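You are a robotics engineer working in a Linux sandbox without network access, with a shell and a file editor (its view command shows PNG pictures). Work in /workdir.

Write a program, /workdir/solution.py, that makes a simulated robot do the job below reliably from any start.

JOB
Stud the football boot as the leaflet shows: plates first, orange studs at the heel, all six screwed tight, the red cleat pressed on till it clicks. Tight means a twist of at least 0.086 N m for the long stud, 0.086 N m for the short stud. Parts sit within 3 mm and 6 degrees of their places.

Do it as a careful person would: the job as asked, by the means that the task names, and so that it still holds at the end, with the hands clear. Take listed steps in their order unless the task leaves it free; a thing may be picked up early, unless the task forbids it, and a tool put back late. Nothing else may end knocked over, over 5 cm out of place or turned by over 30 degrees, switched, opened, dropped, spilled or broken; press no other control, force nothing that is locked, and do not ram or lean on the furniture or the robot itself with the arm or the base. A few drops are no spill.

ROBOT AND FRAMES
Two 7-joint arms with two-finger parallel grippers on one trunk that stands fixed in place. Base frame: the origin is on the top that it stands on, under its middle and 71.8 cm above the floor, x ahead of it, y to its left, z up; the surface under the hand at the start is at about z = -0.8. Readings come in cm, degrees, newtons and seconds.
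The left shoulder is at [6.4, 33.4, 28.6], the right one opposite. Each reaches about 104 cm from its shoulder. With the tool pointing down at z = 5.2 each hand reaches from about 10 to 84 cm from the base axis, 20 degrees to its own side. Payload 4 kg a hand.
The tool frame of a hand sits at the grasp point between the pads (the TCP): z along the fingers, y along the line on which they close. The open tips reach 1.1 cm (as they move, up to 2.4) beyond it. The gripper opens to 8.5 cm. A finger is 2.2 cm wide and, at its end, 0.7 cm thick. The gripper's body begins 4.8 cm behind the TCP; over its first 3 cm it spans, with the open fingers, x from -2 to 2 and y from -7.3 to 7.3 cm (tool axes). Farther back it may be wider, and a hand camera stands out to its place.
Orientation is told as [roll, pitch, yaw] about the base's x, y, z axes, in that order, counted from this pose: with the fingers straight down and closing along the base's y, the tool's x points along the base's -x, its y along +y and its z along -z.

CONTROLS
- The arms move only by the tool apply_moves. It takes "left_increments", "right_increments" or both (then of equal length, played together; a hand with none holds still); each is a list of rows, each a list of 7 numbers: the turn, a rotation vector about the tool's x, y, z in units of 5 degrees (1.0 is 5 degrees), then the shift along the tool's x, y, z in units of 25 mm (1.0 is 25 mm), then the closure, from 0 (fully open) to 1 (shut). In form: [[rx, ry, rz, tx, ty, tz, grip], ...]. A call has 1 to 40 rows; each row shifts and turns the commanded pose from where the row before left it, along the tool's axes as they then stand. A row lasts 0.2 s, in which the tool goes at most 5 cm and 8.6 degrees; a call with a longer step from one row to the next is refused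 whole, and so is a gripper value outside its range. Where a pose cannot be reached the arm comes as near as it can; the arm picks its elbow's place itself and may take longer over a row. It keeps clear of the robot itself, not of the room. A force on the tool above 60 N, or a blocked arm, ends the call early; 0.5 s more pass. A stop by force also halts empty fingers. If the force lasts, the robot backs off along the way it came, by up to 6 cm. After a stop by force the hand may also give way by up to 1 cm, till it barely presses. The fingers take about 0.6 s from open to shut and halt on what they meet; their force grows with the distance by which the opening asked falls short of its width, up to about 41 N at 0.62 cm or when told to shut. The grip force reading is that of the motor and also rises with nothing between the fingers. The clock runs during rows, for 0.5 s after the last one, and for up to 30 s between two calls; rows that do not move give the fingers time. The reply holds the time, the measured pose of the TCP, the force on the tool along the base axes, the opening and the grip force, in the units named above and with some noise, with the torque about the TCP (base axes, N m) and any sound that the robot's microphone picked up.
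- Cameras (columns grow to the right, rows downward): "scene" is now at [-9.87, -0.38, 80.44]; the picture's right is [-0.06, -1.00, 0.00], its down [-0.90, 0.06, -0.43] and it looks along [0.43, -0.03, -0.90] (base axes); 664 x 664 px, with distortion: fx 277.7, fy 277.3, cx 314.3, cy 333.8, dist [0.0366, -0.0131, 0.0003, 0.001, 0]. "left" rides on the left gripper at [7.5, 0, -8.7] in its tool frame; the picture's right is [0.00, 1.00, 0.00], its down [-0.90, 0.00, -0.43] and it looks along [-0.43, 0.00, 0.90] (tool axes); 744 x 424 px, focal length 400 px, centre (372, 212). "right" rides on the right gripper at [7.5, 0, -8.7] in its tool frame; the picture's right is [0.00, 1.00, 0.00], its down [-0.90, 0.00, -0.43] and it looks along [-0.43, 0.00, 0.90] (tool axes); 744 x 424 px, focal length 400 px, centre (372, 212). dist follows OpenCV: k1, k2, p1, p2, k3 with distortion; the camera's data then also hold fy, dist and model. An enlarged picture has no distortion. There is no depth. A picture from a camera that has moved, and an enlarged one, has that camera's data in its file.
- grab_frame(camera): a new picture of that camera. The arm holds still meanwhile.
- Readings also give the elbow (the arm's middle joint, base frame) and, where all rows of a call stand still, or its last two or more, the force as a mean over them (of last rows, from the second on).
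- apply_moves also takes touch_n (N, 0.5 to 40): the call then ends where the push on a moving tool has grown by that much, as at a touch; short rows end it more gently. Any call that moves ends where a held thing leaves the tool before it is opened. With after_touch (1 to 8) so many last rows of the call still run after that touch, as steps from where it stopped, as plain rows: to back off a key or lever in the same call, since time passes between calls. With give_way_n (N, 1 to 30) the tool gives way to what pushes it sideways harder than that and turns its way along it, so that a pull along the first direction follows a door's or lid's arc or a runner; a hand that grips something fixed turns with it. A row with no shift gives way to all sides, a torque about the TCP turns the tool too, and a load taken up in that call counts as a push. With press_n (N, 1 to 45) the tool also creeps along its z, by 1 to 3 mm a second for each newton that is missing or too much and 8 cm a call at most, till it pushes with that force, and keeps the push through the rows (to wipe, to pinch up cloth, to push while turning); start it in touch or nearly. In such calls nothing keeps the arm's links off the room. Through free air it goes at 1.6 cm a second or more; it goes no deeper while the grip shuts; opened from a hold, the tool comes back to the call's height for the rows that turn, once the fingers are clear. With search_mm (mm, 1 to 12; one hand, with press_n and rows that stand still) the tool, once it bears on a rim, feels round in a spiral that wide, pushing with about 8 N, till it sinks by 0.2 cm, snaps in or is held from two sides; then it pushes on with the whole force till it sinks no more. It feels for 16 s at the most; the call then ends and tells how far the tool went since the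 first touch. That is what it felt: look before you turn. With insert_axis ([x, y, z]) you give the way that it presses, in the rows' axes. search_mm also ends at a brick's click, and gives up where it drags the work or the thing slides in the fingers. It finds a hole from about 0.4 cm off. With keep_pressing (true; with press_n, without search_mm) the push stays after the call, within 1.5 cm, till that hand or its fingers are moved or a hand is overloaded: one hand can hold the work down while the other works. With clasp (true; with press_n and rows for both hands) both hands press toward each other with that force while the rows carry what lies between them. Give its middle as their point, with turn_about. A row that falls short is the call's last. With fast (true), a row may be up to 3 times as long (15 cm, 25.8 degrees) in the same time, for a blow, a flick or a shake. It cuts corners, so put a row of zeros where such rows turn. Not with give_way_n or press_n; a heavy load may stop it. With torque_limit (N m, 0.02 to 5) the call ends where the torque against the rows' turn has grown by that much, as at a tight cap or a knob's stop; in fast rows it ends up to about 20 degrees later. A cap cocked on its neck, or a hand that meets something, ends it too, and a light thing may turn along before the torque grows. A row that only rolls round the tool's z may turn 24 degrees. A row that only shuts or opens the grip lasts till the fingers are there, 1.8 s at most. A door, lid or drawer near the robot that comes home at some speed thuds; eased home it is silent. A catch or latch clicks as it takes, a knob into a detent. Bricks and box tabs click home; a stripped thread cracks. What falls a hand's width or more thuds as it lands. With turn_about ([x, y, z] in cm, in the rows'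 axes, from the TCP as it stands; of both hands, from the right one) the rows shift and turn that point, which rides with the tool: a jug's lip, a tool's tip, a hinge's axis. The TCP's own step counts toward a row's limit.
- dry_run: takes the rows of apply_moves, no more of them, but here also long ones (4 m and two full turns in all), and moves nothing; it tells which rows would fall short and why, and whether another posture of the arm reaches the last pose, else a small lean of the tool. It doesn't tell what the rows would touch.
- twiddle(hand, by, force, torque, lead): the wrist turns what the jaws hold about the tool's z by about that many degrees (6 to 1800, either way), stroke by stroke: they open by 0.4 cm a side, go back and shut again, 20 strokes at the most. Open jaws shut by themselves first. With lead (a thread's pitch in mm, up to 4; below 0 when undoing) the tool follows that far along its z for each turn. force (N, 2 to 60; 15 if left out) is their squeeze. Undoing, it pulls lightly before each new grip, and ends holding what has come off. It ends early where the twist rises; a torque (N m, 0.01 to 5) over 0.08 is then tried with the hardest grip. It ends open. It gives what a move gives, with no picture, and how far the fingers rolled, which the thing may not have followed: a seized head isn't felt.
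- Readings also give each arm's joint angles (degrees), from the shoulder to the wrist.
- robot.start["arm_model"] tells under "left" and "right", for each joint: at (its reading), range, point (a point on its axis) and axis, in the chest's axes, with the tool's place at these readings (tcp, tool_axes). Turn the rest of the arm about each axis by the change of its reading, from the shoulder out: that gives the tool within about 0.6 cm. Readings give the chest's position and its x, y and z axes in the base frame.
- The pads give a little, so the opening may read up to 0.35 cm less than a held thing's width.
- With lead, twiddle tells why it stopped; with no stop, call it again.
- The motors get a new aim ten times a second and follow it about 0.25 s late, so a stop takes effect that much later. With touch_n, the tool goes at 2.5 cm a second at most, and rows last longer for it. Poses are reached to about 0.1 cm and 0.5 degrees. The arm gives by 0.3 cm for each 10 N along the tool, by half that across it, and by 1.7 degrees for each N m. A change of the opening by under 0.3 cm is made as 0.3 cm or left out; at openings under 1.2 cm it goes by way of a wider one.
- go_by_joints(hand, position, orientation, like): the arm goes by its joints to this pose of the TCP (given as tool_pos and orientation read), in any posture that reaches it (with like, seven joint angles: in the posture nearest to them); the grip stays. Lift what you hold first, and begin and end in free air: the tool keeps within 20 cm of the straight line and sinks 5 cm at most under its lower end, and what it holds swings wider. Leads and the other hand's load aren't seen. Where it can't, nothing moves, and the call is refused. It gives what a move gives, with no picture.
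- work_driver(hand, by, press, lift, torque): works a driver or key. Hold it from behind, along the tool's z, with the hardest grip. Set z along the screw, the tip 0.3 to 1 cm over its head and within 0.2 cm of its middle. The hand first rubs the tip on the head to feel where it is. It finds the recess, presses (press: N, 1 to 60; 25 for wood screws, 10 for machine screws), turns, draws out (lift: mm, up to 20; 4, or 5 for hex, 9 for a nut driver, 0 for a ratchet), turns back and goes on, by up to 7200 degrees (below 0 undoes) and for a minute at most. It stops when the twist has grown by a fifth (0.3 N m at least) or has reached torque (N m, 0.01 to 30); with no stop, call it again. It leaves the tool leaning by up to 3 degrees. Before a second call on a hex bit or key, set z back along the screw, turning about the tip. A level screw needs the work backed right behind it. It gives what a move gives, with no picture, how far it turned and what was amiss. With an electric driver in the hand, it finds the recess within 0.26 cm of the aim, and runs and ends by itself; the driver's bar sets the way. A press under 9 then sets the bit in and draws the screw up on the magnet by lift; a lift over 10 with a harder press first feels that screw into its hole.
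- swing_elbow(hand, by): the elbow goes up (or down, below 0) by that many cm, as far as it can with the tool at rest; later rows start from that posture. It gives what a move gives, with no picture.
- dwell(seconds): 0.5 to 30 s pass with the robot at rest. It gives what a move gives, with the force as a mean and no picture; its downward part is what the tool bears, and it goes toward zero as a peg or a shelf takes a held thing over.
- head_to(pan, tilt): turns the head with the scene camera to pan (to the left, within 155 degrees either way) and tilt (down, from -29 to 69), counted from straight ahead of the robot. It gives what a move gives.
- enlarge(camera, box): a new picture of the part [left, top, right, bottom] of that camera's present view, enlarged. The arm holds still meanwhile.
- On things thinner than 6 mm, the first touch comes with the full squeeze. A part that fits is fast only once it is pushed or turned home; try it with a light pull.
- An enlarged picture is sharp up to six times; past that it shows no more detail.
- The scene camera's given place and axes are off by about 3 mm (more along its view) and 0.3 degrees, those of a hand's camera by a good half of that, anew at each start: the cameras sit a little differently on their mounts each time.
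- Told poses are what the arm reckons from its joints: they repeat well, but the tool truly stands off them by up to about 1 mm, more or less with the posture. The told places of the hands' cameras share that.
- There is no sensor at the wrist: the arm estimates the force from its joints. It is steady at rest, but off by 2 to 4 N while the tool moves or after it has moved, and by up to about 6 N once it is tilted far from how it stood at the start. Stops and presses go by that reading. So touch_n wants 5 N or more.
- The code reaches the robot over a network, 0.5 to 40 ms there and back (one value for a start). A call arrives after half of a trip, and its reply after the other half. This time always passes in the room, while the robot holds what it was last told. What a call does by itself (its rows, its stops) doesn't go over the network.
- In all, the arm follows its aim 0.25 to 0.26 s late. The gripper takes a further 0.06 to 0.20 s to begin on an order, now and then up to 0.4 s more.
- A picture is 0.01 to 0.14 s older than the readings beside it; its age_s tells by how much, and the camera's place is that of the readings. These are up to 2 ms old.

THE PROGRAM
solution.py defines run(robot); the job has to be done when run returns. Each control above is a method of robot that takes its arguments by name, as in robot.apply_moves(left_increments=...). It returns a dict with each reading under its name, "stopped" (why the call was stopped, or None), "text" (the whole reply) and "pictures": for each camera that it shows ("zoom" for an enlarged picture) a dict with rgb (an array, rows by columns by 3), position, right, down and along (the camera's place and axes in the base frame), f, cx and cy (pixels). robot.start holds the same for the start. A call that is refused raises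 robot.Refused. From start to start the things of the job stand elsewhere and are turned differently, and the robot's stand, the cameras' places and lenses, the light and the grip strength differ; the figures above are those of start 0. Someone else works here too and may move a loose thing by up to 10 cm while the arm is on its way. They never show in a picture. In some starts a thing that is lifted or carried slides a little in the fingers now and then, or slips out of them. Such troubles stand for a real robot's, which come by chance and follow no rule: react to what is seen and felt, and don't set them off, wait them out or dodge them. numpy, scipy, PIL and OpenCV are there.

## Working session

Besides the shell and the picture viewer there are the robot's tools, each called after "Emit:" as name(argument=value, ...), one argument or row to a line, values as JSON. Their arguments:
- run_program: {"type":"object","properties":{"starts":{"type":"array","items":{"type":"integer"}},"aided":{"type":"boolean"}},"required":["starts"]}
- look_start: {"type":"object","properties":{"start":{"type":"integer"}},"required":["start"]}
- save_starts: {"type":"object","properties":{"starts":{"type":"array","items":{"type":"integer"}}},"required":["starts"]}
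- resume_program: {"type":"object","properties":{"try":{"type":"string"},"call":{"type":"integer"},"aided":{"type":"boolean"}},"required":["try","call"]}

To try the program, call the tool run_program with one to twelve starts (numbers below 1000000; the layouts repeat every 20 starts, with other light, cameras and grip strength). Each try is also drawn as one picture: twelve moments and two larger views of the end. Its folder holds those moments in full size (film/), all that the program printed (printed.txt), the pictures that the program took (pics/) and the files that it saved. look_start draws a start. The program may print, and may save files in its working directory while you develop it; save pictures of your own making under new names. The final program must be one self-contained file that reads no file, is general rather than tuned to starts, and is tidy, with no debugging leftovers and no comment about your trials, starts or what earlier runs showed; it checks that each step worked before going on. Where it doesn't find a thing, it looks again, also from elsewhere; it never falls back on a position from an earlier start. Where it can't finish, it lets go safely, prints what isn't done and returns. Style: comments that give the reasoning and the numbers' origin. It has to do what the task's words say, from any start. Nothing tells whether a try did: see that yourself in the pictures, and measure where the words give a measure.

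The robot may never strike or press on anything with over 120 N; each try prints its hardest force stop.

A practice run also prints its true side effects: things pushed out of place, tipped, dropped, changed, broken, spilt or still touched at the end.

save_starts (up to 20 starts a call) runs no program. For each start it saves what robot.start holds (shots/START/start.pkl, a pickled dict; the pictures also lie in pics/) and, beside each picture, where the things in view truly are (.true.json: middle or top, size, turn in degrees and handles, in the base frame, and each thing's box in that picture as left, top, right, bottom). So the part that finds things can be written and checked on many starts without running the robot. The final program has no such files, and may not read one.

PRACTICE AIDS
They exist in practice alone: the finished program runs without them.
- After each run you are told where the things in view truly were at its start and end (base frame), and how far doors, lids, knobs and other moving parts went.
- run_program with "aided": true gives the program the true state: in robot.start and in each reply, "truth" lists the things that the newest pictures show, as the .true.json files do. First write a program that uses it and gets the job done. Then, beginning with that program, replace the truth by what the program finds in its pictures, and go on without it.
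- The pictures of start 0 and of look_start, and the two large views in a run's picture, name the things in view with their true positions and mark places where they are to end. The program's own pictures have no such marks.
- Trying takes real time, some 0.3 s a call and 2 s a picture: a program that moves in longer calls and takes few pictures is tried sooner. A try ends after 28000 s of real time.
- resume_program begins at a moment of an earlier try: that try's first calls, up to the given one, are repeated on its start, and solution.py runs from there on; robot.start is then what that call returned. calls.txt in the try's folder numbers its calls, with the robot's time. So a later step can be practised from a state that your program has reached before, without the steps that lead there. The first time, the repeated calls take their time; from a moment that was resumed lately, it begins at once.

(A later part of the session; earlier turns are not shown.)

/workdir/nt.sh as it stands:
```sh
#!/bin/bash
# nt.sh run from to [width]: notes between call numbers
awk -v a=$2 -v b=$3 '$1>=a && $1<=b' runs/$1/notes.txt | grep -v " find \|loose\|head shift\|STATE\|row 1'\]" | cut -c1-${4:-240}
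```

```bash
cd /workdir && ./nt.sh 026_start3 0 9999 130 | grep -v "grasp\|\[((\| near \| pin \| closed"
```

```text
228 393s long stud [ 30.61 -14.96 1.03] 0.0 0.85 0.8
243 418s in hand [ 0.01 0.03 -0. ] [18.51 13.44 19.26] 0.82 0.76 1.73 long [18.5, 13.4, 19.4] y-121.0 t0
248 423s TRY 0.1 0 settled [0.04 0.05 1. ]
250 429s touch False [0.07 0. 0.41] [-1.4 -0.6 1.9] long [18.8, 13.5, 16.3] y-116.0 t0
251 431s caught True [ 0.06 -0.01 0.4 ] long [18.8, 13.5, 16.3] y-115.0 t0
252 435s pull False [0.11 0.05 1.08] [ 1.5 0. -2.1] long [18.8, 13.5, 17.0] y-115.0 t0
258 448s set down [-0.01 -0.06 0.08] 1.68
270 466s long stud [ 30.53 -15.09 1.06] 0.0 0.89 0.8
285 490s in hand [-0.02 0.02 -0. ] [18.65 13.47 19.18] 0.82 0.74 1.73 long [18.7, 13.5, 19.3] y-122.0 t0
290 495s TRY -0.1 0 settled [-0.15 0.02 1. ]
292 499s touch False [-0.12 -0.01 0.42] [ 2.2 -1.7 3.1] long [18.8, 13.5, 16.3] y-118.0 t0
293 501s caught True [-0.12 -0.02 0.42] long [18.8, 13.5, 16.3] y-117.0 t0
294 505s pull False [-0.11 0.03 1.04] [ 2. -0.8 -0.2] long [18.7, 13.4, 16.9] y-117.0 t0
298 516s set down [0.12 0.04 0.08] 1.68
310 534s long stud [ 30.67 -15.03 1.11] 0.0 0.85 0.81
325 558s in hand [-0. -0. 0.] [18.55 13.37 19.2 ] 0.85 0.74 1.73 long [18.6, 13.4, 19.3] y-107.0 t0
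330 563s TRY 0.18 0 settled [ 0.25 -0.02 1. ]
332 568s touch True [0.23 0.01 0.73] [ 2.1 -0.5 0.2] long [19.0, 13.5, 16.6] y-108.0 t0
335 578s caught False [0.23 0.05 0.74] long [19.0, 13.5, 16.6] y-108.0 t0
336 582s pull False [0.18 0.01 1.53] [ 1.2 -1. -1.1] black [20.8, 13.4, 15.0] y-92.0 t0
340 592s set down [ 0.04 0.03 -0.01] 1.73
352 610s long stud [ 30.71 -14.99 1.05] 0.0 0.9 0.82
367 634s in hand [-0.05 0.03 -0. ] [18.56 13.44 19.19] 0.84 0.75 1.73 long [18.6, 13.4, 19.3] y-121.0 t0
372 639s TRY -0.18 0 settled [-0.19 -0.01 0.98]
373 643s touch False [-0.15 -0.01 0.41] [-0.2 -1.8 2.5] long [18.7, 13.5, 16.3] y-113.0 t0
374 645s caught True [-0.15 -0.01 0.41] long [18.7, 13.5, 16.3] y-113.0 t0
375 649s pull False [-0.16 0.01 1.08] [ 0.1 0.1 -1.3] long [18.7, 13.5, 16.9] y-113.0 t0
380 661s set down [-0.07 0.03 0.04] 1.68
393 680s long stud [ 30.71 -14.91 1. ] 0.0 0.89 0.81
409 712s set down [-0.01 0.06 -0.15] 1.73
421 730s long stud [ 30.8 -14.91 1.02] 0.0 0.88 0.78
436 754s in hand [-0.07 0.03 -0. ] [18.52 13.42 19.21] 0.87 0.68 1.8 long [18.6, 13.4, 19.3] y-92.0 t0
441 760s TRY 0 -0.25 settled [ 0.01 -0.22 1.01]
443 764s touch True [ 0.02 -0.25 0.64] [ 2. -1.1 -0.2] long [18.8, 13.2, 16.6] y-92.0 t0
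446 773s caught False [ 0.01 -0.32 0.66] long [18.8, 13.1, 16.6] y-92.0 t0
447 778s pull False [ 0.05 -0.26 1.4 ] [ 2. -0.9 -1.3] black [20.7, 13.4, 15.0] y-92.0 t0
453 791s set down [0.01 0.06 0.08] 1.8
465 808s long stud [ 30.83 -14.86 1.09] 0.0 0.89 0.76
480 832s in hand [-0.01 0.01 -0. ] [18.57 13.43 19.25] 0.88 0.67 1.8 long [18.6, 13.4, 19.3] y-91.0 t1
485 837s TRY 0.14 0.1 settled [0.12 0.12 0.96]
487 842s touch True [0.12 0.12 0.7 ] [0.9 0.2 0.5] long [18.9, 13.6, 16.6] y-92.0 t0
490 852s caught False [0.17 0.07 0.7 ] long [19.0, 13.5, 16.6] y-92.0 t0
491 856s pull False [0.19 0.13 1.56] [ 2.2 -0.4 -2.1] black [20.7, 13.4, 15.0] y-92.0 t0
495 866s set down [0.02 0.04 0.01] 1.8
507 884s long stud [ 30.89 -14.9 1.06] 0.0 0.86 0.78
522 908s in hand [-0.05 0.02 -0. ] [18.6 13.48 19.18] 0.85 0.7 1.8 long [18.6, 13.5, 19.3] y-92.0 t0
527 913s TRY -0.14 -0.1 settled [-0.13 -0.08 1.03]
529 918s touch False [-0.1 -0.02 0.39] [1.7 2.2 0.8] long [18.7, 13.5, 16.3] y-91.0 t0
530 920s caught True [-0.1 -0.02 0.39] long [18.7, 13.5, 16.3] y-91.0 t0
531 924s pull False [-0.13 -0.03 1.1 ] [ 1.9 -1. -2.6] long [18.7, 13.4, 17.0] y-91.0 t0
536 936s set down [-0.13 -0.09 0.04] 1.8
548 954s long stud [ 30.76 -14.97 1.01] 0.0 0.89 0.78
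563 979s in hand [-0.1 0.02 -0. ] [18.53 13.49 19.11] 0.8 0.7 1.8 long [18.6, 13.5, 19.3] y-92.0 t0
568 984s TRY 0 0 settled [0.06 0. 1.02]
570 989s touch True [0.03 0.02 0.66] [ 1.1 -0.7 1. ] long [18.9, 13.4, 16.6] y-93.0 t0
573 998s caught False [0.07 0.01 0.66] long [18.9, 13.5, 16.6] y-93.0 t0
574 1002s pull False [0.07 0.05 1.51] [ 1.7 -1.3 -2. ] black [20.7, 13.4, 15.0] y-92.0 t0
580 1016s set down [0.06 0.03 0.06] 1.8
```

```bash
cd /workdir && wc -l src/* && cat src/j_job.py
```

```text
  142 src/a_base.py
  286 src/b_fit.py
  257 src/c_hand.py
   99 src/d_things.py
  184 src/e_parts.py
  229 src/f_scene.py
  192 src/g_plan.py
  106 src/h_spanner.py
  429 src/j_job.py
   36 src/x_collect.py
   65 src/x_log.py
 2025 total


# ---------------------------------------------------------------- the job

HOVER = 2.8     # held this far above its post, a part does not hide the post from the hand's camera


class Job:
    def __init__(self, robot):
        self.robot = robot
        self.hands = [Hand(robot, "right"), Hand(robot, "left")]
        self.scene = Scene(robot)
        self.grasp = None       # the grasp in force, if a hand holds a part
        self.troubles = Trouble, robot.Refused

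    # ------------------------------------------------------------ getting about

    def park(self, but=None):
        for hand in sorted(self.hands, key=lambda hand: hand.aim_p[2]):
            if hand is not but:
                hand.park()

    def go(self, hand, p, R):
        """Go to a pose from above. The way across is the lowest clear one, so nothing can fall far."""
        self.park(but=hand)
        obstacles = self.scene.obstacles()
        posture = hand.chain.posture(p, R)
        for z in (9, 22, 25, 28, CRUISE):
            z = max(z, p[2], min(hand.aim_p[2], CRUISE))
            start, goal = at_height(hand.aim_p, max(z, hand.aim_p[2])), hand.chain.lifted(posture, p, R, z)
            if z >= CRUISE or goal is not None and all(
                    min(obstacles.room(*pose)) > 1.6 for pose in hand.route(start, at_height(p, z), R, goal)):
                break
        hand.travel(at_height(p, z), R, goal)
        if np.linalg.norm(hand.aim_p - p) > 0.2:
            hand.move(p, R)
        if np.linalg.norm(hand.p - p) > 0.6:
            raise Trouble(f"the {hand.name} hand was stopped on its way")

    def survey(self):
        self.park()
        self.scene.survey()

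    def hands_for(self, spot):
        """The hands, the nearer first."""
        return sorted(self.hands, key=lambda hand: hand.reach(spot))

    # ------------------------------------------------------------ the boot

    def find_boot(self, hand):
        scene = self.scene
        middle = scene.boot[:3]
        self.go(hand, *looking_at(middle, hand.easy_yaw(middle, scene.boot[3] + 90), CRUISE + 3))
        if not scene.find(hand.look(), SOLE, range(0, 360, 3), 0.5):
            raise Trouble("the boot is not where it was")

    def touch(self, hand, point, opening, above):
        """The height at which the finger tips meet something within `above` cm of a point on the boot."""
        R = down(hand.easy_yaw(point, self.scene.boot[3] + 90))
        self.go(hand, point + (TIP + above + 2) * UP, R)
        hand.set_jaws(opening)
        hand.move(point + (TIP + above) * UP, R)
        if not hand.feel(2 * above):
            raise Trouble("the fingers met nothing")
        return hand.p[2] - TIP

    def calibrate(self, hand):
        """Feel the sole's height, and learn how the hand's camera truly sits on its mount.

        The posts must come out at the same places from three sides and from higher up.
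        """
        TAG[0] = "cal"  #DEV
        scene = self.scene
        self.find_boot(hand)
        hand.sole = self.touch(hand, scene.on_boot(ARCH), 1.3, above=1.3)
        hand.rise(5)
        hand.set_jaws(WIDE_OPEN)
        pins = Shape(scene.pins(), spacing=0.08)
        marks = np.array([pin.mean(0) for pin in pins.solids])
        views, seen = [], []
        for side, height in ((-100, 10), (0, 10), (100, 10), (0, 28)):
            middle = scene.on_boot(marks.mean(0))
            self.go(hand, *looking_at(middle, hand.easy_yaw(middle) + side, scene.boot[2] + height))
            view = hand.look(middle, 16)
            pinned = scene.pin_boot(view, hand.sole)
            if not pinned or seen and np.linalg.norm(scene.on_boot(marks.mean(0)) - middle) > 1.5:
                raise Trouble("the boot's posts are not to be made out")
            views.append(view)
            seen.append(view.project(scene.on_boot(marks)))

        def locate(x, view):
            R, eye = view.corrected(x[4:])
            return R.T @ turn(UP, x[3]), R.T @ (x[:3] - eye)

        def misses(x):
            out = [view.pixels(placed([marks], *locate(x, view))[0]) - pixels for view, pixels in zip(views, seen)]
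            return np.r_[np.ravel(out), (x - told) / spread]

        # The mount is off by about 0.2 cm and 0.2 degrees.
        told, spread = np.r_[scene.boot, np.zeros(6)], np.array([1, 1, FIXED, 3] + [0.2] * 6)
        x = least_squares(misses, told).x
        for shape in (Shape(SOLE.solids[:2] + pins.solids), pins):
            x, shares = fit_edges([(view, shape, locate) for view in views], x, spread, [0.1, 0.07, 0.06, 0.06])
        note("cal", hand.name, x, shares)  #DEV
        if not shares.min() > 0.35:
            raise Trouble("the pictures of the boot do not agree")
        scene.places[SOLE], hand.mount = x[:4], x[4:]
        hand.white = scene.white_in(views[-1])

    def prepare(self):
        scene = self.scene
        self.survey()
        by_head, view = scene.boot[:3], scene.views[0]
        for hand in self.hands:
            if not hand.mount.any():
                self.calibrate(hand)
        error = scene.boot[:3] - view.on_level(view.project(by_head), scene.boot[2])
        note("head error", error, scene.white, [h.white for h in self.hands])  #DEV
        if np.linalg.norm(error) < 2:
            scene.mount[:3] += error @ view.R

    # ------------------------------------------------------------ fetching a part

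    def viewpoints(self, hand, spot):
        """Two poses, best at right angles, from which the hand's camera sees a spot; or none."""
        obstacles, poses = self.scene.obstacles(), {}
        for yaw in range(0, 360, 20):
            p, R = looking_at(spot, yaw, CRUISE)
            if obstacles.in_sight(spot, p + R @ CAMERA) and min(obstacles.room(p, R, WIDE_OPEN)) > 4:
                q = hand.chain.posture(p, R)
                if q is not None and min(arm.reach(p) for arm in self.hands) > 19:
                    poses[yaw] = p, R, strain(hand, q)
        pair = min(((a, b) for a, b in itertools.combinations(poses, 2) if abs(wrap(a - b)) >= 40), default=(),
                   key=lambda ab: abs(abs(wrap(ab[0] - ab[1])) - 90) / 40 + poses[ab[0]][2] + poses[ab[1]][2])
        return [poses[yaw][:2] for yaw in pair]

    def measure(self, kind, spot):
        """Look at a spot from two sides. Gives the part there, or None, and the views."""
        for hand in self.hands_for(spot):
            views = []
            for pose in self.viewpoints(hand, spot):
                self.go(hand, *pose)
                if hand.opening < WIDE_OPEN:
                    hand.set_jaws(WIDE_OPEN)
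                views.append(hand.look(spot, 5 + 2 * kind.radius))
            if views:
                return (measure_plate if isinstance(kind, Plate) else measure_round)(views, kind, spot), views
        return None, []

    def spots_to_try(self, kind):
        """Spots where the head saw the kind's colour; then those seen by a hand, from all round the boot."""
        scene = self.scene
        yield from scene.likely_spots(kind)[:4]
        for offset in ([12, 0, 0], [0, -22, 0], [0, 22, 0], [-12, 0, 0], [0, -44, 0], [0, 44, 0]):
            at = at_height(scene.boot, scene.table) + offset
            hand = self.hands_for(at)[0]
            self.go(hand, *looking_at(at, hand.easy_yaw(at), CRUISE))
            hand.set_jaws(WIDE_OPEN)
            scene.spot_parts(hand.look())
            yield from scene.likely_spots(kind)[:3]

    def find_part(self, kind):
        TAG[0] = "survey"  #DEV
        self.survey()
        note("loose", [(k.name[:5], *np.round(s, 1).tolist()) for k, s in self.scene.loose])  #DEV
        for spot in self.spots_to_try(kind):
            TAG[0] = "measure " + kind.name  #DEV
            part, views = self.measure(kind, spot)
            if part:
                self.scene.single_out(spot, part)
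                return part, views
            self.scene.false.append((kind, spot))
            self.scene.loose = [item for item in self.scene.loose if item[1] is not spot]
        self.scene.false = [item for item in self.scene.false if item[0] is not kind]
        raise Trouble(f"no loose {kind.name} is to be seen")

    def tool_over(self, hand, site, grasp):
        """The tool's axes for putting a part on its site."""
        heading = self.scene.boot[3]
        if isinstance(site.kind, Plate):
            heading += 180 * (grasp.frame[:, 0] @ level(heading) < 0)
        else:
            # Closing along the boot keeps the fingers off the plate's rib.
            heading = hand.easy_yaw(self.scene.on_boot(site.at), heading + 90)
        return turn(UP, heading) @ grasp.hold.R

    def pick(self, grasp, views):
        """Close on the part and lift it. Gives the part in the tool's frame."""
        hand, part, kind = grasp.hand, grasp.part, grasp.part.kind
        TAG[0] = "pick " + kind.name  #DEV
        self.park(but=hand)
        hand.set_jaws(grasp.opening)
        self.go(hand, grasp.p + 4 * UP, grasp.R)
        # A last look from near: someone may have moved the part meanwhile.
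        lean = FIXED if part.tilt < 0.01 else 2
        near = hand.look(part.middle, 4 + 2 * kind.radius)
        now, share = fit_part(views + [near], part, [0.2, 0.2, 0.2, lean, lean, 5], [0.2, 0.12, 0.07, 0.07])
        note("near", now.middle, now.middle - part.middle, share, colour_share(near, now))  #DEV
        if share < 0.2 or colour_share(near, now) < 0.3:
            raise Trouble(f"the {kind.name} is no longer where it was")
        p = grasp.p + now.middle - part.middle
        hand.settle(p + (kind.height + 0.3) * UP, grasp.R)
        if hand.feel(hand.p[2] - p[2], step=0.15) and hand.p[2] - p[2] > 0.25:
            raise Trouble(f"the fingers met something beside the {kind.name}")
        hand.set_jaws(0.0)
        note("closed", hand.p - p, hand.gap)  #DEV
        if not hand.holds(grasp.width):
            hand.set_jaws(grasp.opening)
            raise Trouble(f"the fingers missed the {kind.name}")
        # The closing jaws have squared the part up and centred it between them.
        held = Part(kind, grasp.hold.R.T, hand.R.T @ (now.t - hand.p) * [1, 0, 1])
        self.grasp = grasp
        # The parts weigh next to nothing: one that pulls back is caught on the boot.
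        if hand.move(hand.aim_p + 1.5 * UP, step=0.25, touch_n=12):
            self.let_go(0.65)
            raise Trouble(f"the {kind.name} is stuck")
        return held

    def set_down(self):
        """Lower the held part till it touches, and let go."""
        grasp, hand = self.grasp, self.grasp.hand
        p, R = grasp.release
        if hand.holds(grasp.width):
            self.go(hand, p + 1.5 * UP, R)
        if hand.holds(grasp.width) and hand.feel(1.6, step=0.08):
            hand.rise(0.05)
        note("set down", hand.p - p, hand.gap)  #DEV
        self.let_go(1.5)
        hand.rise(3, step=1.0)

    def let_go(self, play):
        self.grasp.hand.set_jaws(self.grasp.width + play)
        self.grasp = None

    def fetch(self, site):
        """Take a part for the site in a direct hold; one that has fallen over is stood up first."""
        kind, scene = site.kind, self.scene

        def liking(hand, grasp):
            if not grasp.hold.direct:
                return 0
            p, R = scene.on_boot(site.at) + (TIP + 1) * UP, self.tool_over(hand, site, grasp)
            q = obstacles.posture(hand, p, R) if obstacles.room(p, R, grasp.opening, (4, 10))[1] > 1.5 else None
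            return -np.inf if q is None else -strain(hand, q)

        for _ in range(5):
            part, views = self.find_part(kind)
            obstacles = scene.obstacles()
            grasp = plan_grasp(obstacles, part, self.hands_for(part.t), liking)
            if grasp and not grasp.hold.direct:
                grasp.release = plan_set_down(scene, obstacles, grasp, self.hands)
            grasp and note("grasp", grasp.hand.name, grasp.p, grasp.R[:, 2], grasp.R[:, 0], grasp.worth, grasp.opening, {k: v for k, v in vars(grasp.hold).items() if k not in ("R", "grip")}, obstacles.room(grasp.p, grasp.R, grasp.opening, WAY_DOWN), grasp.release and (grasp.release[0], grasp.release[1][:, 2]))  #DEV
            if grasp is None or grasp.release is None:
                raise Trouble(f"the fingers cannot get at the {kind.name}")
            held = self.pick(grasp, views)
            if grasp.hold.direct:
                return held
            self.set_down()
        raise Trouble(f"the {kind.name} does not stay upright")

    # ------------------------------------------------------------ putting it on

    def line_up(self, site, held):
        """Hover over the site and see in one picture how the part sits in the fingers and where the posts are.

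        Gives the tool's pose that would have the part seated, and the part in the tool's frame.
        """
        scene, grasp, hand, kind = self.scene, self.grasp, self.grasp.hand, site.kind
        TAG[0] = "hover " + kind.name  #DEV

        def seated():
            R = self.tool_over(hand, site, grasp)
            return scene.on_boot(site.at) - R @ held.t, R

        for _ in range(4):
            p, R = seated()
            if hand.holds(grasp.width):
                self.go(hand, p + (POST_HEIGHT + HOVER - site.at[2]) * UP, R)
            if not hand.holds(grasp.width):
                raise Trouble(f"the {kind.name} slipped out of the fingers")
            view = hand.look(scene.on_boot(site.at) + 1.5 * UP, 10)
            guess = held.moved(hand.R, hand.p)
            part, share = fit_held(view, guess, hand.R)
            note("in hand", hand.R.T @ (part.t - guess.t), part.middle, share, colour_share(view, part), hand.gap, self.robot.near(part.middle))  #DEV
            held = held.shifted(hand.R.T @ (part.t - guess.t))
            view.paint(view.free, part.solids, 0, 0.1 * view.scale(part.t))
            if not scene.pin_boot(view, hand.sole):
                self.find_boot(hand)
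            elif np.linalg.norm(seated()[0] - p) < 0.5:
                return *seated(), held
        raise Trouble("the boot's posts are not to be made out")

    def put_on(self, site, held):
        """Lower the part over its posts or peg as far as it goes by itself, and let go."""
        hand, kind = self.grasp.hand, site.kind
        top = (PEG_HEIGHT if kind is CLEAT else POST_HEIGHT) - site.at[2]
        rest = THREAD if site.plate else BEAD if kind is CLEAT else 0
        hand.clicked = False
        for _ in range(3):
            p, R, held = self.line_up(site, held)
            hand.settle(p + (top + 0.4) * UP, R)
            note("settled", hand.p - p)  #DEV
            hand.feel(top + 0.4 - rest + 0.2)
            note("touch", hand.p - p, hand.force)  #DEV
            on = hand.p[2] - p[2] < rest + 0.15
            if not on:
                on = hand.press(9, search_mm=3) and hand.p[2] - p[2] < rest + 0.4
                note("search", hand.p - p, hand.force)  #DEV
            if on:
                self.let_go(0.65)
                site.filled, site.turned, site.clicked = True, 0.0, hand.clicked
                return hand.rise(2.5, step=1.0)
            hand.rise(2.5, step=1.0)
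        raise Trouble(f"the {kind.name} did not go on")

    def is_on(self, hand, site):
        """Look whether the part is at its site, and where the boot now is."""
        scene = self.scene
        TAG[0] = "check " + site.kind.name  #DEV
        for _ in range(2):
            at = scene.on_boot(site.at)
            self.go(hand, *looking_at(at, hand.easy_yaw(at, scene.boot[3] + 90), at[2] + 10))
            hand.set_jaws(WIDE_OPEN)
            view = hand.look(at, 14)
            whole = view.free.copy()
            view.paint(view.free, site.part.moved(*scene.pose(SOLE)).solids, 0, 0.3 * view.scale(at))
            if scene.pin_boot(view, hand.sole):
                break
            self.find_boot(hand)
        else:
            raise Trouble("the boot is not to be made out from near")
        view.free, guess = whole, site.part.moved(*scene.pose(SOLE))
        part, share = fit_part([view], guess, [0.3, 0.3, FIXED, FIXED, FIXED, 20 if site.plate else 3],
                               [0.3, 0.2, 0.1, 0.07])
        note("is on", part.t - guess.t, share, colour_share(view, part), self.robot.near(part.middle))  #DEV
        return np.linalg.norm(part.t - guess.t) < 0.3 and share > 0.3 and colour_share(view, part) > 0.25

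    def check_seat(self, hand, site):
        """Feel whether the part is right down."""
        top = self.scene.on_boot(site.at) + site.kind.height * UP
        excess = self.touch(hand, top, 0.0, above=0.8) - top[2]
        note("height", excess, site.clicked)  #DEV
        hand.rise(3)
        if excess > 0.2:
            raise Trouble(f"the {site.name} stands {10 * excess:.1f} mm too high")

    def press_home(self, hand, site):
        """Push on the cleat's top with the shut fingers; push fits take up to 45 N."""
        self.touch(hand, self.scene.on_boot(site.at) + site.kind.height * UP, 0.0, above=0.8)
        for force in (25, 45, 45):
            if not hand.clicked:
                hand.press(force)
        site.clicked = hand.clicked
        hand.rise(3)
        if not site.clicked:
            raise Trouble("the cleat did not click")

    def fit(self, site):
        hand = self.hands[0]
        if not site.filled:
            held = self.fetch(site)
            hand = self.grasp.hand
            self.put_on(site, held)
        self.confirm(hand, site)
        if site.plate:
            hand.set_jaws(Spanner.LOOSE)
            post = self.scene.on_boot(site.at)
            self.go(hand, post + (TIP + 3) * UP, down(hand.easy_yaw(post)))
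            Spanner(hand, self.scene, site).tighten()
            self.confirm(hand, site)
        if site.kind is CLEAT and not site.clicked:
            self.press_home(hand, site)
        if not isinstance(site.kind, Plate):
            self.check_seat(hand, site)
        site.done = True

    def confirm(self, hand, site):
        if not self.is_on(hand, site):
            site.filled = site.clicked = site.done = False
            raise Trouble(f"the {site.name} is not in its place")

    def make_safe(self):
        """Put down whatever is still held: where it came from, or else on what is under it."""
        if self.grasp:
            hand = self.grasp.hand
            hand.rise(3)
            try:
                self.set_down()
            except self.troubles:
                hand.feel(hand.p[2] - TIP - self.scene.table, step=0.08)
                self.let_go(1.5)

    # ------------------------------------------------------------ the whole job

    def persist(self, step, *arguments):
        """Try a step several times. Gives None once it has worked, else what went wrong last."""
        for _ in range(4):
            try:
                self.make_safe()
                return step(*arguments)
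            except self.troubles as trouble:
                reason = str(trouble)
                print("Trouble:", reason[:150])  #DEV
                note("TROUBLE", reason)  #DEV
        return reason

    def run(self):
        sites = self.scene.sites
        unprepared = self.persist(self.prepare)
        reasons = dict.fromkeys(sites, unprepared or "its plate is missing")
        plates = {site.kind: site for site in sites if isinstance(site.kind, Plate)}
        for _, step in itertools.groupby(sites, lambda site: type(site.kind)):
            # Each step gets a second round, since taking one part away may have made room at another.
            for site in list(step) * 2:
                if sites.index(site) in SKIP or 0 <= STOP < sites.index(site): continue  #DEV
                if not (unprepared or site.done or site.plate and not plates[site.plate].done):
                    note("SITE", site.name)  #DEV
                    reasons[site] = self.persist(self.fit, site)
        unparked = self.persist(self.park)
        for site in sites:
            if sites.index(site) in SKIP or 0 <= STOP < sites.index(site): continue  #DEV
            if not site.done:
                print(f"Not done: the {site.name} ({reasons[site]}).")
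        if unparked:
            print(f"Not done: taking the hands away ({unparked}).")


def run(robot):
    Job(robot).run()
```

```bash
cd /workdir && cat src/c_hand.py src/h_spanner.py
```

```text
# ---------------------------------------------------------------- a hand

WIDE_OPEN = 8.5
TIP = 2.45      # the finger tips touch this far beyond the TCP at openings under 3 cm
CRUISE = 33.0   # at this TCP height the tips clear the leaflet, the tallest thing at 26.5 cm
CAMERA = np.array([7.5, 0, -8.7])


def finger_solids(opening):
    """Pads, their backing and the linkage in the tool's frame, as the cameras show them."""
    h = opening / 2
    pad = np.vstack([box([-x, x], [h, h + 0.7], [z])
                     for x, z in ((0.8, TIP), (1.02, TIP - 0.1), (1.1, TIP - 0.3), (1.1, -1.2))])
    backing = box([-1.1, 1.1], [h, h + 1.4], [1.3, -1.2])
    linkage = np.vstack([box([-1.9, 1.9], [h, h + 2.7], [-1.2]), box([-2, 2], [0, 7], [-6.3, -8.2])])
    return [solid * [1, side, 1] for solid in (pad, backing, linkage) for side in (-1, 1)]


@functools.lru_cache(maxsize=None)
def hand_points(opening):
    """Points all over the hand, up to the wrist; the bulky pieces are taken 0.5 cm larger."""
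    pieces = finger_solids(opening) + [
        lathe([(4.2, -7.5), (4.2, -13)], 12), lathe([(5.2, -13), (6.5, -37)], 12),
        box([-5.7, 0], [-2.5, 2.5], [-8.4, -13]),       # the camera's clamp
        box([0, 11], [-3, 3], [-7.5, -12]),             # the camera
        box([0, 8.7], [-5, 5], [-13.3, -17.5])]         # the arm's own camera housing
    return np.vstack([surface_points(solid, spacing)
                      for solid, spacing in zip(pieces, [0.6] * 2 + [1.0] * 2 + [2.5] * 7)])


class Hand:
    """An arm with its gripper and camera.

    p and R are the measured pose; aim_p and aim_R the commanded one, from which rows go on.
    """

    def __init__(self, robot, name):
        self.robot, self.name = robot, name
        self.chain = Chain(robot.start["arm_model"][name], np.array(robot.start["chest position"]))
        self.foot = at_height(self.chain.points[0], 0)
        self.mount, self.white = np.zeros(6), np.ones(3)
        self.sole = None        # the sole's height as this arm reckons it
        self.clicked = False
        self.read(robot.start)
        self.aim_p, self.aim_R, self.opening = self.p, self.R, WIDE_OPEN

    def read(self, reply):
        def reading(key):
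            return np.array(reply[f"{self.name}_{key}"], float)

        self.p, self.q = reading("tool_pos"), reading("joint angles")
        self.R = Rotation.from_euler("xyz", reading("orientation"), True).as_matrix() @ FINGERS_DOWN
        self.gap, self.squeeze = float(reading("finger_gap")), float(reading("gripper_force"))
        self.force = reading("force")
        self.clicked |= bool(re.search("heard.*(snap|click)", reply["text"]))

    def call(self, control, **arguments):
        """Use one of the robot's controls. Tells why it stopped early, if it did."""
        try:
            reply = control(**arguments)
        except self.robot.Refused:
            self.aim_p, self.aim_R = self.p, self.R
            raise
        self.read(reply)
        if reply["stopped"]:
            self.aim_p, self.aim_R = self.p, self.R
        return reply["stopped"]

    def bearing(self, p):
        return heading_of(p - self.foot)

    def easy_yaw(self, p, near=None):
        """The yaw at p with the last joint in mid-range, or the nearest to it of near and its opposite."""
        middle = self.bearing(p) + 180
        return middle if near is None else middle + wrap(near - middle, 180)

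    def reach(self, p):
        return np.linalg.norm((p - self.foot)[:2])

    def play(self, poses, **options):
        """Go through (place, axes, opening) poses, one to a row.

        The arm takes a row's shift in whole tenths of a millimetre; what is left over goes into the next row.
        """
        for first in range(0, len(poses), 40):
            rows = []
            for p, R, opening in poses[first:first + 40]:
                turning, shift = np.round(turn_between(self.aim_R, R), 1), np.round((p - self.aim_p) @ self.aim_R, 2)
                rows.append(np.r_[turning / 5, shift / 2.5, np.clip(1 - opening / WIDE_OPEN, 0, 1)].tolist())
                self.aim_p, self.aim_R = self.aim_p + self.aim_R @ shift, self.aim_R @ turn_by(turning)
                self.opening = opening
            stopped = self.call(self.robot.apply_moves, **{self.name + "_increments": rows}, **options)
            if stopped:
                return stopped
        return None

    def move(self, p, R=None, step=3.0, opening=None, **options):
        """Go along a straight line. 8 degrees a row stay under the limit of 8.6.

        Something leaving the fingers stops the call but not the move; their opening tells of it.
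        """
        R, opening = self.aim_R if R is None else R, self.opening if opening is None else opening
        for _ in range(2):
            whole = turn_between(self.aim_R, R)
            count = int(max(np.linalg.norm(p - self.aim_p) / step, np.linalg.norm(whole) / 8)) + 1
            stopped = self.play([(self.aim_p + (p - self.aim_p) * s, self.aim_R @ turn_by(whole * s), opening)
                                 for s in np.r_[np.arange(1, count + 1) / count, 1]], **options)
            if not stopped or "left the tool" not in stopped:
                break
        return stopped

    def rise(self, by, step=3.0):
        self.move(self.aim_p + by * UP, step=step)

    def settle(self, p, R):
        """Come down to a pose exactly.

        The joints' friction leaves a miss of a millimetre or so, half of it by chance and half by the way
        that the tool last went. So its mean is taken out over some steps that all go down.
        """
        offset = np.zeros(3)
        for height, gain in ((1.1, 0.7), (0.75, 0.4), (0.45, 0.3), (0.2, 0.25), (0, 0)):
            self.move(p + height * UP + offset, R, step=1.0)
            offset += gain * np.clip(p + height * UP - self.p, -0.5, 0.5)

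    def trim(self):
        """Draw the reckoned aim toward the measured pose, so that no error adds up over the job.

        Up to 0.25 cm and 0.7 degrees may be mere friction, and count for less.
        """
        miss, askew = self.p - self.aim_p, turn_between(self.aim_R, self.R)
        self.aim_p = self.aim_p + miss * (0.3 if np.linalg.norm(miss) < 0.25 else 1)
        self.aim_R = self.aim_R @ turn_by(askew * (0.3 if np.linalg.norm(askew) < 0.7 else 1))

    def set_jaws(self, opening):
        self.move(self.aim_p, opening=opening)

    def holds(self, width):
        return abs(self.gap - width) < 0.3

    def feel(self, depth, step=0.05):
        """Go down by up to depth cm; True if something stops the tool on the way.

        The force reading lags, so only slow rows end gently. It also jumps by some newtons when
        the joints turn round, so a stop counts as a touch only when a second push gets no farther.
        """
        goal, R, before = self.aim_p - depth * UP, self.aim_R, np.inf
        for force in (5, 5, 6, 7, 7, 8):
            stopped = self.move(goal, R, step, touch_n=force)
            if not stopped:
                return False
            if "row's line" in stopped:
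                self.aim_p, self.aim_R = at_height(goal, self.p[2]), R
            if before - self.p[2] < 0.04:
                break
            before, step = self.p[2], 0.05
        return True

    def is_caught(self):
        """Whether the held part resists a gentle push along the closing line, as it does on its post.

        One that stands on the post's rim drops on as it passes over.
        """
        here = self.aim_p
        return any(self.move(here + way * self.aim_R[:, 1], step=0.05, touch_n=6) for way in (0.45, -0.45, 0))

    def press(self, force):
        """Push straight down with that force, then ease off."""
        self.play([(self.aim_p, self.aim_R, self.opening)] * 10, press_n=force, insert_axis=(-self.aim_R[2]).tolist())
        self.aim_p, self.aim_R = self.p, self.R

    def route(self, start, p, R, goal):
        """The poses that an even run of the joints to goal would pass, but without its sag."""
        ends = [(place - tcp, turn_between(tool, axes)) for place, axes, (tcp, tool, _, _)
                in ((start, self.aim_R, self.chain.forward(self.q)), (p, R, self.chain.forward(goal)))]

        def pose(s):
            tcp, tool, _, _ = self.chain.forward(self.q + s * (goal - self.q))
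            shift, turning = np.average(ends, 0, (1 - s, s))
            return at_height(tcp + shift, start[2] + s * (p[2] - start[2])), tool @ turn_by(turning), self.opening

        tenths = [pose(s) for s in np.linspace(0, 1, 11)]
        rows = 10 * max(max(np.linalg.norm(b[0] - a[0]) / 4, np.linalg.norm(turn_between(a[1], b[1])) / 7.5)
                        for a, b in zip(tenths, tenths[1:]))
        # Where a joint has to go faster than 9 degrees a row, the arm helps out by swinging its elbow.
        count = int(max(rows, np.abs(goal - self.q).max() / 9)) + 1
        return [pose(s) for s in np.r_[np.arange(1, count + 1) / count, 1]]

    def by_joints(self, p, R, goal):
        """Change the arm's posture; the tool may sink by 5 cm on the way, so it goes higher first."""
        self.rise(max(CRUISE + 5 - self.aim_p[2], 0))
        p = at_height(p, max(p[2], CRUISE + 5))
        angles = Rotation.from_matrix(R @ FINGERS_DOWN).as_euler("xyz", True)
        with contextlib.suppress(self.robot.Refused):
            if not self.call(self.robot.go_by_joints, hand=self.name, position=p.tolist(),
                             orientation=angles.tolist(), like=goal.tolist()):
                self.aim_p, self.aim_R = p, R

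    def raise_elbow(self):
        """Rolling the tool makes the elbow creep sideways; swing it back to the top."""
        joints = self.chain.forward(self.q)[2]
        if abs((joints[3] - self.foot) @ level(self.bearing(joints[5]) + 90)) > 6:
            with contextlib.suppress(self.robot.Refused):
                self.call(self.robot.swing_elbow, hand=self.name, by=15)

    def travel(self, p, R, goal):
        """Rise to the height of p, then go across to it through free air, into the posture goal."""
        if goal is None:
            raise Trouble(f"the {self.name} hand cannot reach {np.round(p, 1)}")
        stuck = False
        for _ in range(3):
            if p[2] - self.aim_p[2] > 0.5:
                self.rise(p[2] - self.aim_p[2])
            self.raise_elbow()
            if stuck or abs(goal[2] - self.q[2]) > 80 or goal[5] * self.q[5] < 0:
                self.by_joints(p, R, goal)
            stopped = self.play(self.route(self.aim_p, p, R, goal))
            if np.linalg.norm(self.p - p) < 1 and np.linalg.norm(turn_between(self.R, R)) < 3:
                return self.trim()
            self.aim_p, self.aim_R, stuck = self.p, self.R, not stopped
        raise Trouble(f"the {self.name} hand did not get to {np.round(p, 1)}")

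    def park(self):
        """Wait at the arm's own side, clear of the other arm and of the head camera's view."""
        side = np.sign(self.foot[1])
        place = self.foot + 42 * level(45 * side) + 38 * UP
        if np.linalg.norm(self.aim_p - place) > 1:
            R = down(self.easy_yaw(place))
            self.travel(place, R, self.chain.posture(place, R))

    def look(self, at=None, across=None):
        """A picture from the hand's camera, enlarged to show `across` cm around the point `at`."""
        if at is None:
            picture = self.robot.grab_frame(camera=self.name)["pictures"][self.name]
        else:
            # The camera's place, axes, focal length and picture size are those of the robot's data.
            x, y, z = self.R.T @ (at - self.p) - CAMERA
            depth = 0.903 * z - 0.43 * x
            middle = 400 * np.array([y, -0.903 * x - 0.43 * z]) / depth + [372, 212]
            half = np.array([372, 212]) * np.clip(400 * across / depth / 424, 1 / 6, 0.95)
            middle = np.clip(middle, half, [744, 424] - half)
            window = np.round(np.r_[middle - half, middle + half]).astype(int).tolist()
            picture = self.robot.enlarge(camera=self.name, box=window)["pictures"]["zoom"]
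        view = View(picture, self.mount, self.white)
        # Wide open, the fingers draw back by 1.3 cm.
        back = 1.3 * (self.gap / WIDE_OPEN) ** 3 * self.R[:, 2]
        view.paint(view.free, placed(finger_solids(self.gap), self.R, self.p - back), 0, 0.1 * view.scale(self.p))
        return view


def looking_at(point, yaw, z):
    """Pose at height z from which the camera, 25.5 degrees off the fingers, has the point in its middle."""
    R = down(yaw)
    eye = point + (z - CAMERA[2] - point[2]) * (UP - 0.477 * level(yaw))
    return eye - R @ CAMERA, R


# ---------------------------------------------------------------- screwing

class Spanner:
    """A hand at work on a stud that stands on its post.

    While the collar stands higher than the plate's rib, the wrist makes long strokes above the
    rib; after that, short ones beside it. The torque reading is too coarse to tell 0.086 N m,
    so the jaws serve as a slipping clutch. Squeezing with 19 N they are forced apart by the
    collar's corners at 0.15 N m, with 41 N at 0.37; so at 26 N that takes about 0.2 N m, well
    over what is asked and well under what the thread bears. It shows in their opening.
    """

    LOOSE = 2.35        # the collar measures 1.8 cm over its corners
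    SQUEEZE = 26.0
    FORCED = 0.065      # the opening reads in steps of up to 0.05 cm; from flats to corners it grows by 0.14
    ASIDE = 0.3         # beside the rib, the pads' middle stays this far outside the post

    def __init__(self, hand, scene, site):
        self.hand, self.site = hand, site
        _, self.width, (_, self.collar) = site.kind.grips[0]
        self.post = scene.on_boot(site.at)
        outward = self.post - scene.on_boot(site.at * [1, 0, 1])
        self.beside = hand.easy_yaw(self.post, heading_of(outward))
        self.outward = np.sign(level(self.beside) @ outward)
        self.middle = self.yaw = hand.easy_yaw(self.post)
        self.tips, self.aside, self.shut = 3.0, 0.0, self.width - 0.45
        # How far the open fingers can swing before a pad's corner comes within 0.2 cm of the rib.
        corner = np.array([1.1 - self.ASIDE, self.LOOSE / 2 + 0.7])
        share = (site.plate.half - 0.4 - 0.2) / np.linalg.norm(corner)
        self.swing = 67.5 if share > 1 else np.degrees(np.arcsin(share) - np.arctan2(*corner))

    def pose(self, yaw, tips):
        return self.post + self.aside * self.outward * level(yaw) + (tips + TIP) * UP, down(yaw)

    def roll(self, by, lead=0.0):
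        """Turn about the post; rows that do not shift may turn faster."""
        count = int(abs(by) / (7.9 if self.aside else 11.3)) + 1
        poses = [(*self.pose(self.yaw + angle, self.tips + lead * angle / 360), self.hand.opening)
                 for angle in by * np.r_[np.arange(1, count + 1) / count, 1]]
        self.yaw, self.tips = self.yaw + by, self.tips + lead * by / 360
        if self.hand.play(poses):
            raise Trouble(f"turning the {self.site.name} was stopped")

    def shift(self, tips, aside):
        self.tips, self.aside = tips, aside
        self.hand.trim()
        self.hand.move(*self.pose(self.yaw, tips), step=0.4)

    def take_hold(self):
        """Go back with open jaws and grip anew. Gives the degrees that this stroke may turn."""
        hand, to_go = self.hand, self.site.to_go
        over_rib = RIB_HEIGHT - PLATE_THICKNESS + 0.06 + min(to_go, 0.06)
        # With less than 0.25 cm of the collar between them, the tips slip off.
        if to_go + self.collar - over_rib > 0.25:
            self.shift(over_rib, 0.0)
            middle, swing = self.middle, 135
        else:
            if not self.aside:
                self.roll(self.beside - self.yaw)
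            self.shift(to_go + 0.2, self.ASIDE)
            middle, swing = self.beside, self.swing
        self.roll(middle + swing - self.yaw)
        hand.set_jaws(self.shut)
        if not hand.holds(self.width):
            raise Trouble(f"the {self.site.name} is not between the fingers")
        return 2 * swing

    def stroke(self, forced):
        """One stroke, which ends early if the opening grows by `forced`. Gives the openings read."""
        hand, site = self.hand, self.site
        span = self.take_hold()
        # From two thirds of a turn before the seat on, read the opening every 11 degrees.
        near = forced < self.FORCED or (site.to_go / PITCH - 2 / 3) * 360 < span
        steps, gaps = round(span / 11.3) if near else 1, [hand.gap]
        while len(gaps) <= steps and not self.is_forced(gaps, forced):
            site.turned += span / steps
            self.roll(-span / steps, PITCH * (site.to_go > 0))
            gaps.append(hand.gap)
        note("stroke", round(site.turned), gaps, hand.squeeze, hand.p - self.pose(self.yaw, self.tips)[0], hand.force, hand.robot.near(self.post + UP))  #DEV
        # A pull along the closing line means that the post is off the jaws' middle; the arm gives 0.015 cm a newton.
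        pull = hand.force @ hand.R[:, 1]
        if abs(pull) > 6:
            self.post = self.post + 0.015 * pull * hand.R[:, 1]
        # The squeeze grows by 41 N over 0.62 cm.
        self.shut -= 0.5 * (self.SQUEEZE - hand.squeeze) * 0.62 / 41
        hand.set_jaws(self.LOOSE)
        return gaps

    def is_forced(self, gaps, forced):
        return gaps[-1] - min(gaps) > forced and gaps[-1] > self.width

    def tighten(self):
        forced = self.FORCED
        try:
            while self.site.turned < 1.6 * 360 * THREAD / PITCH:
                gaps = self.stroke(forced)
                if self.is_forced(gaps, forced):
                    return
                # Jaws that slid from the corners onto the flats begin the next stroke already a little parted.
                forced = self.FORCED / 2 if np.ptp(gaps) > self.FORCED else self.FORCED
            raise Trouble(f"the {self.site.name} turns without getting tight")
        finally:
            self.hand.set_jaws(self.LOOSE)
            self.hand.rise(3)
```

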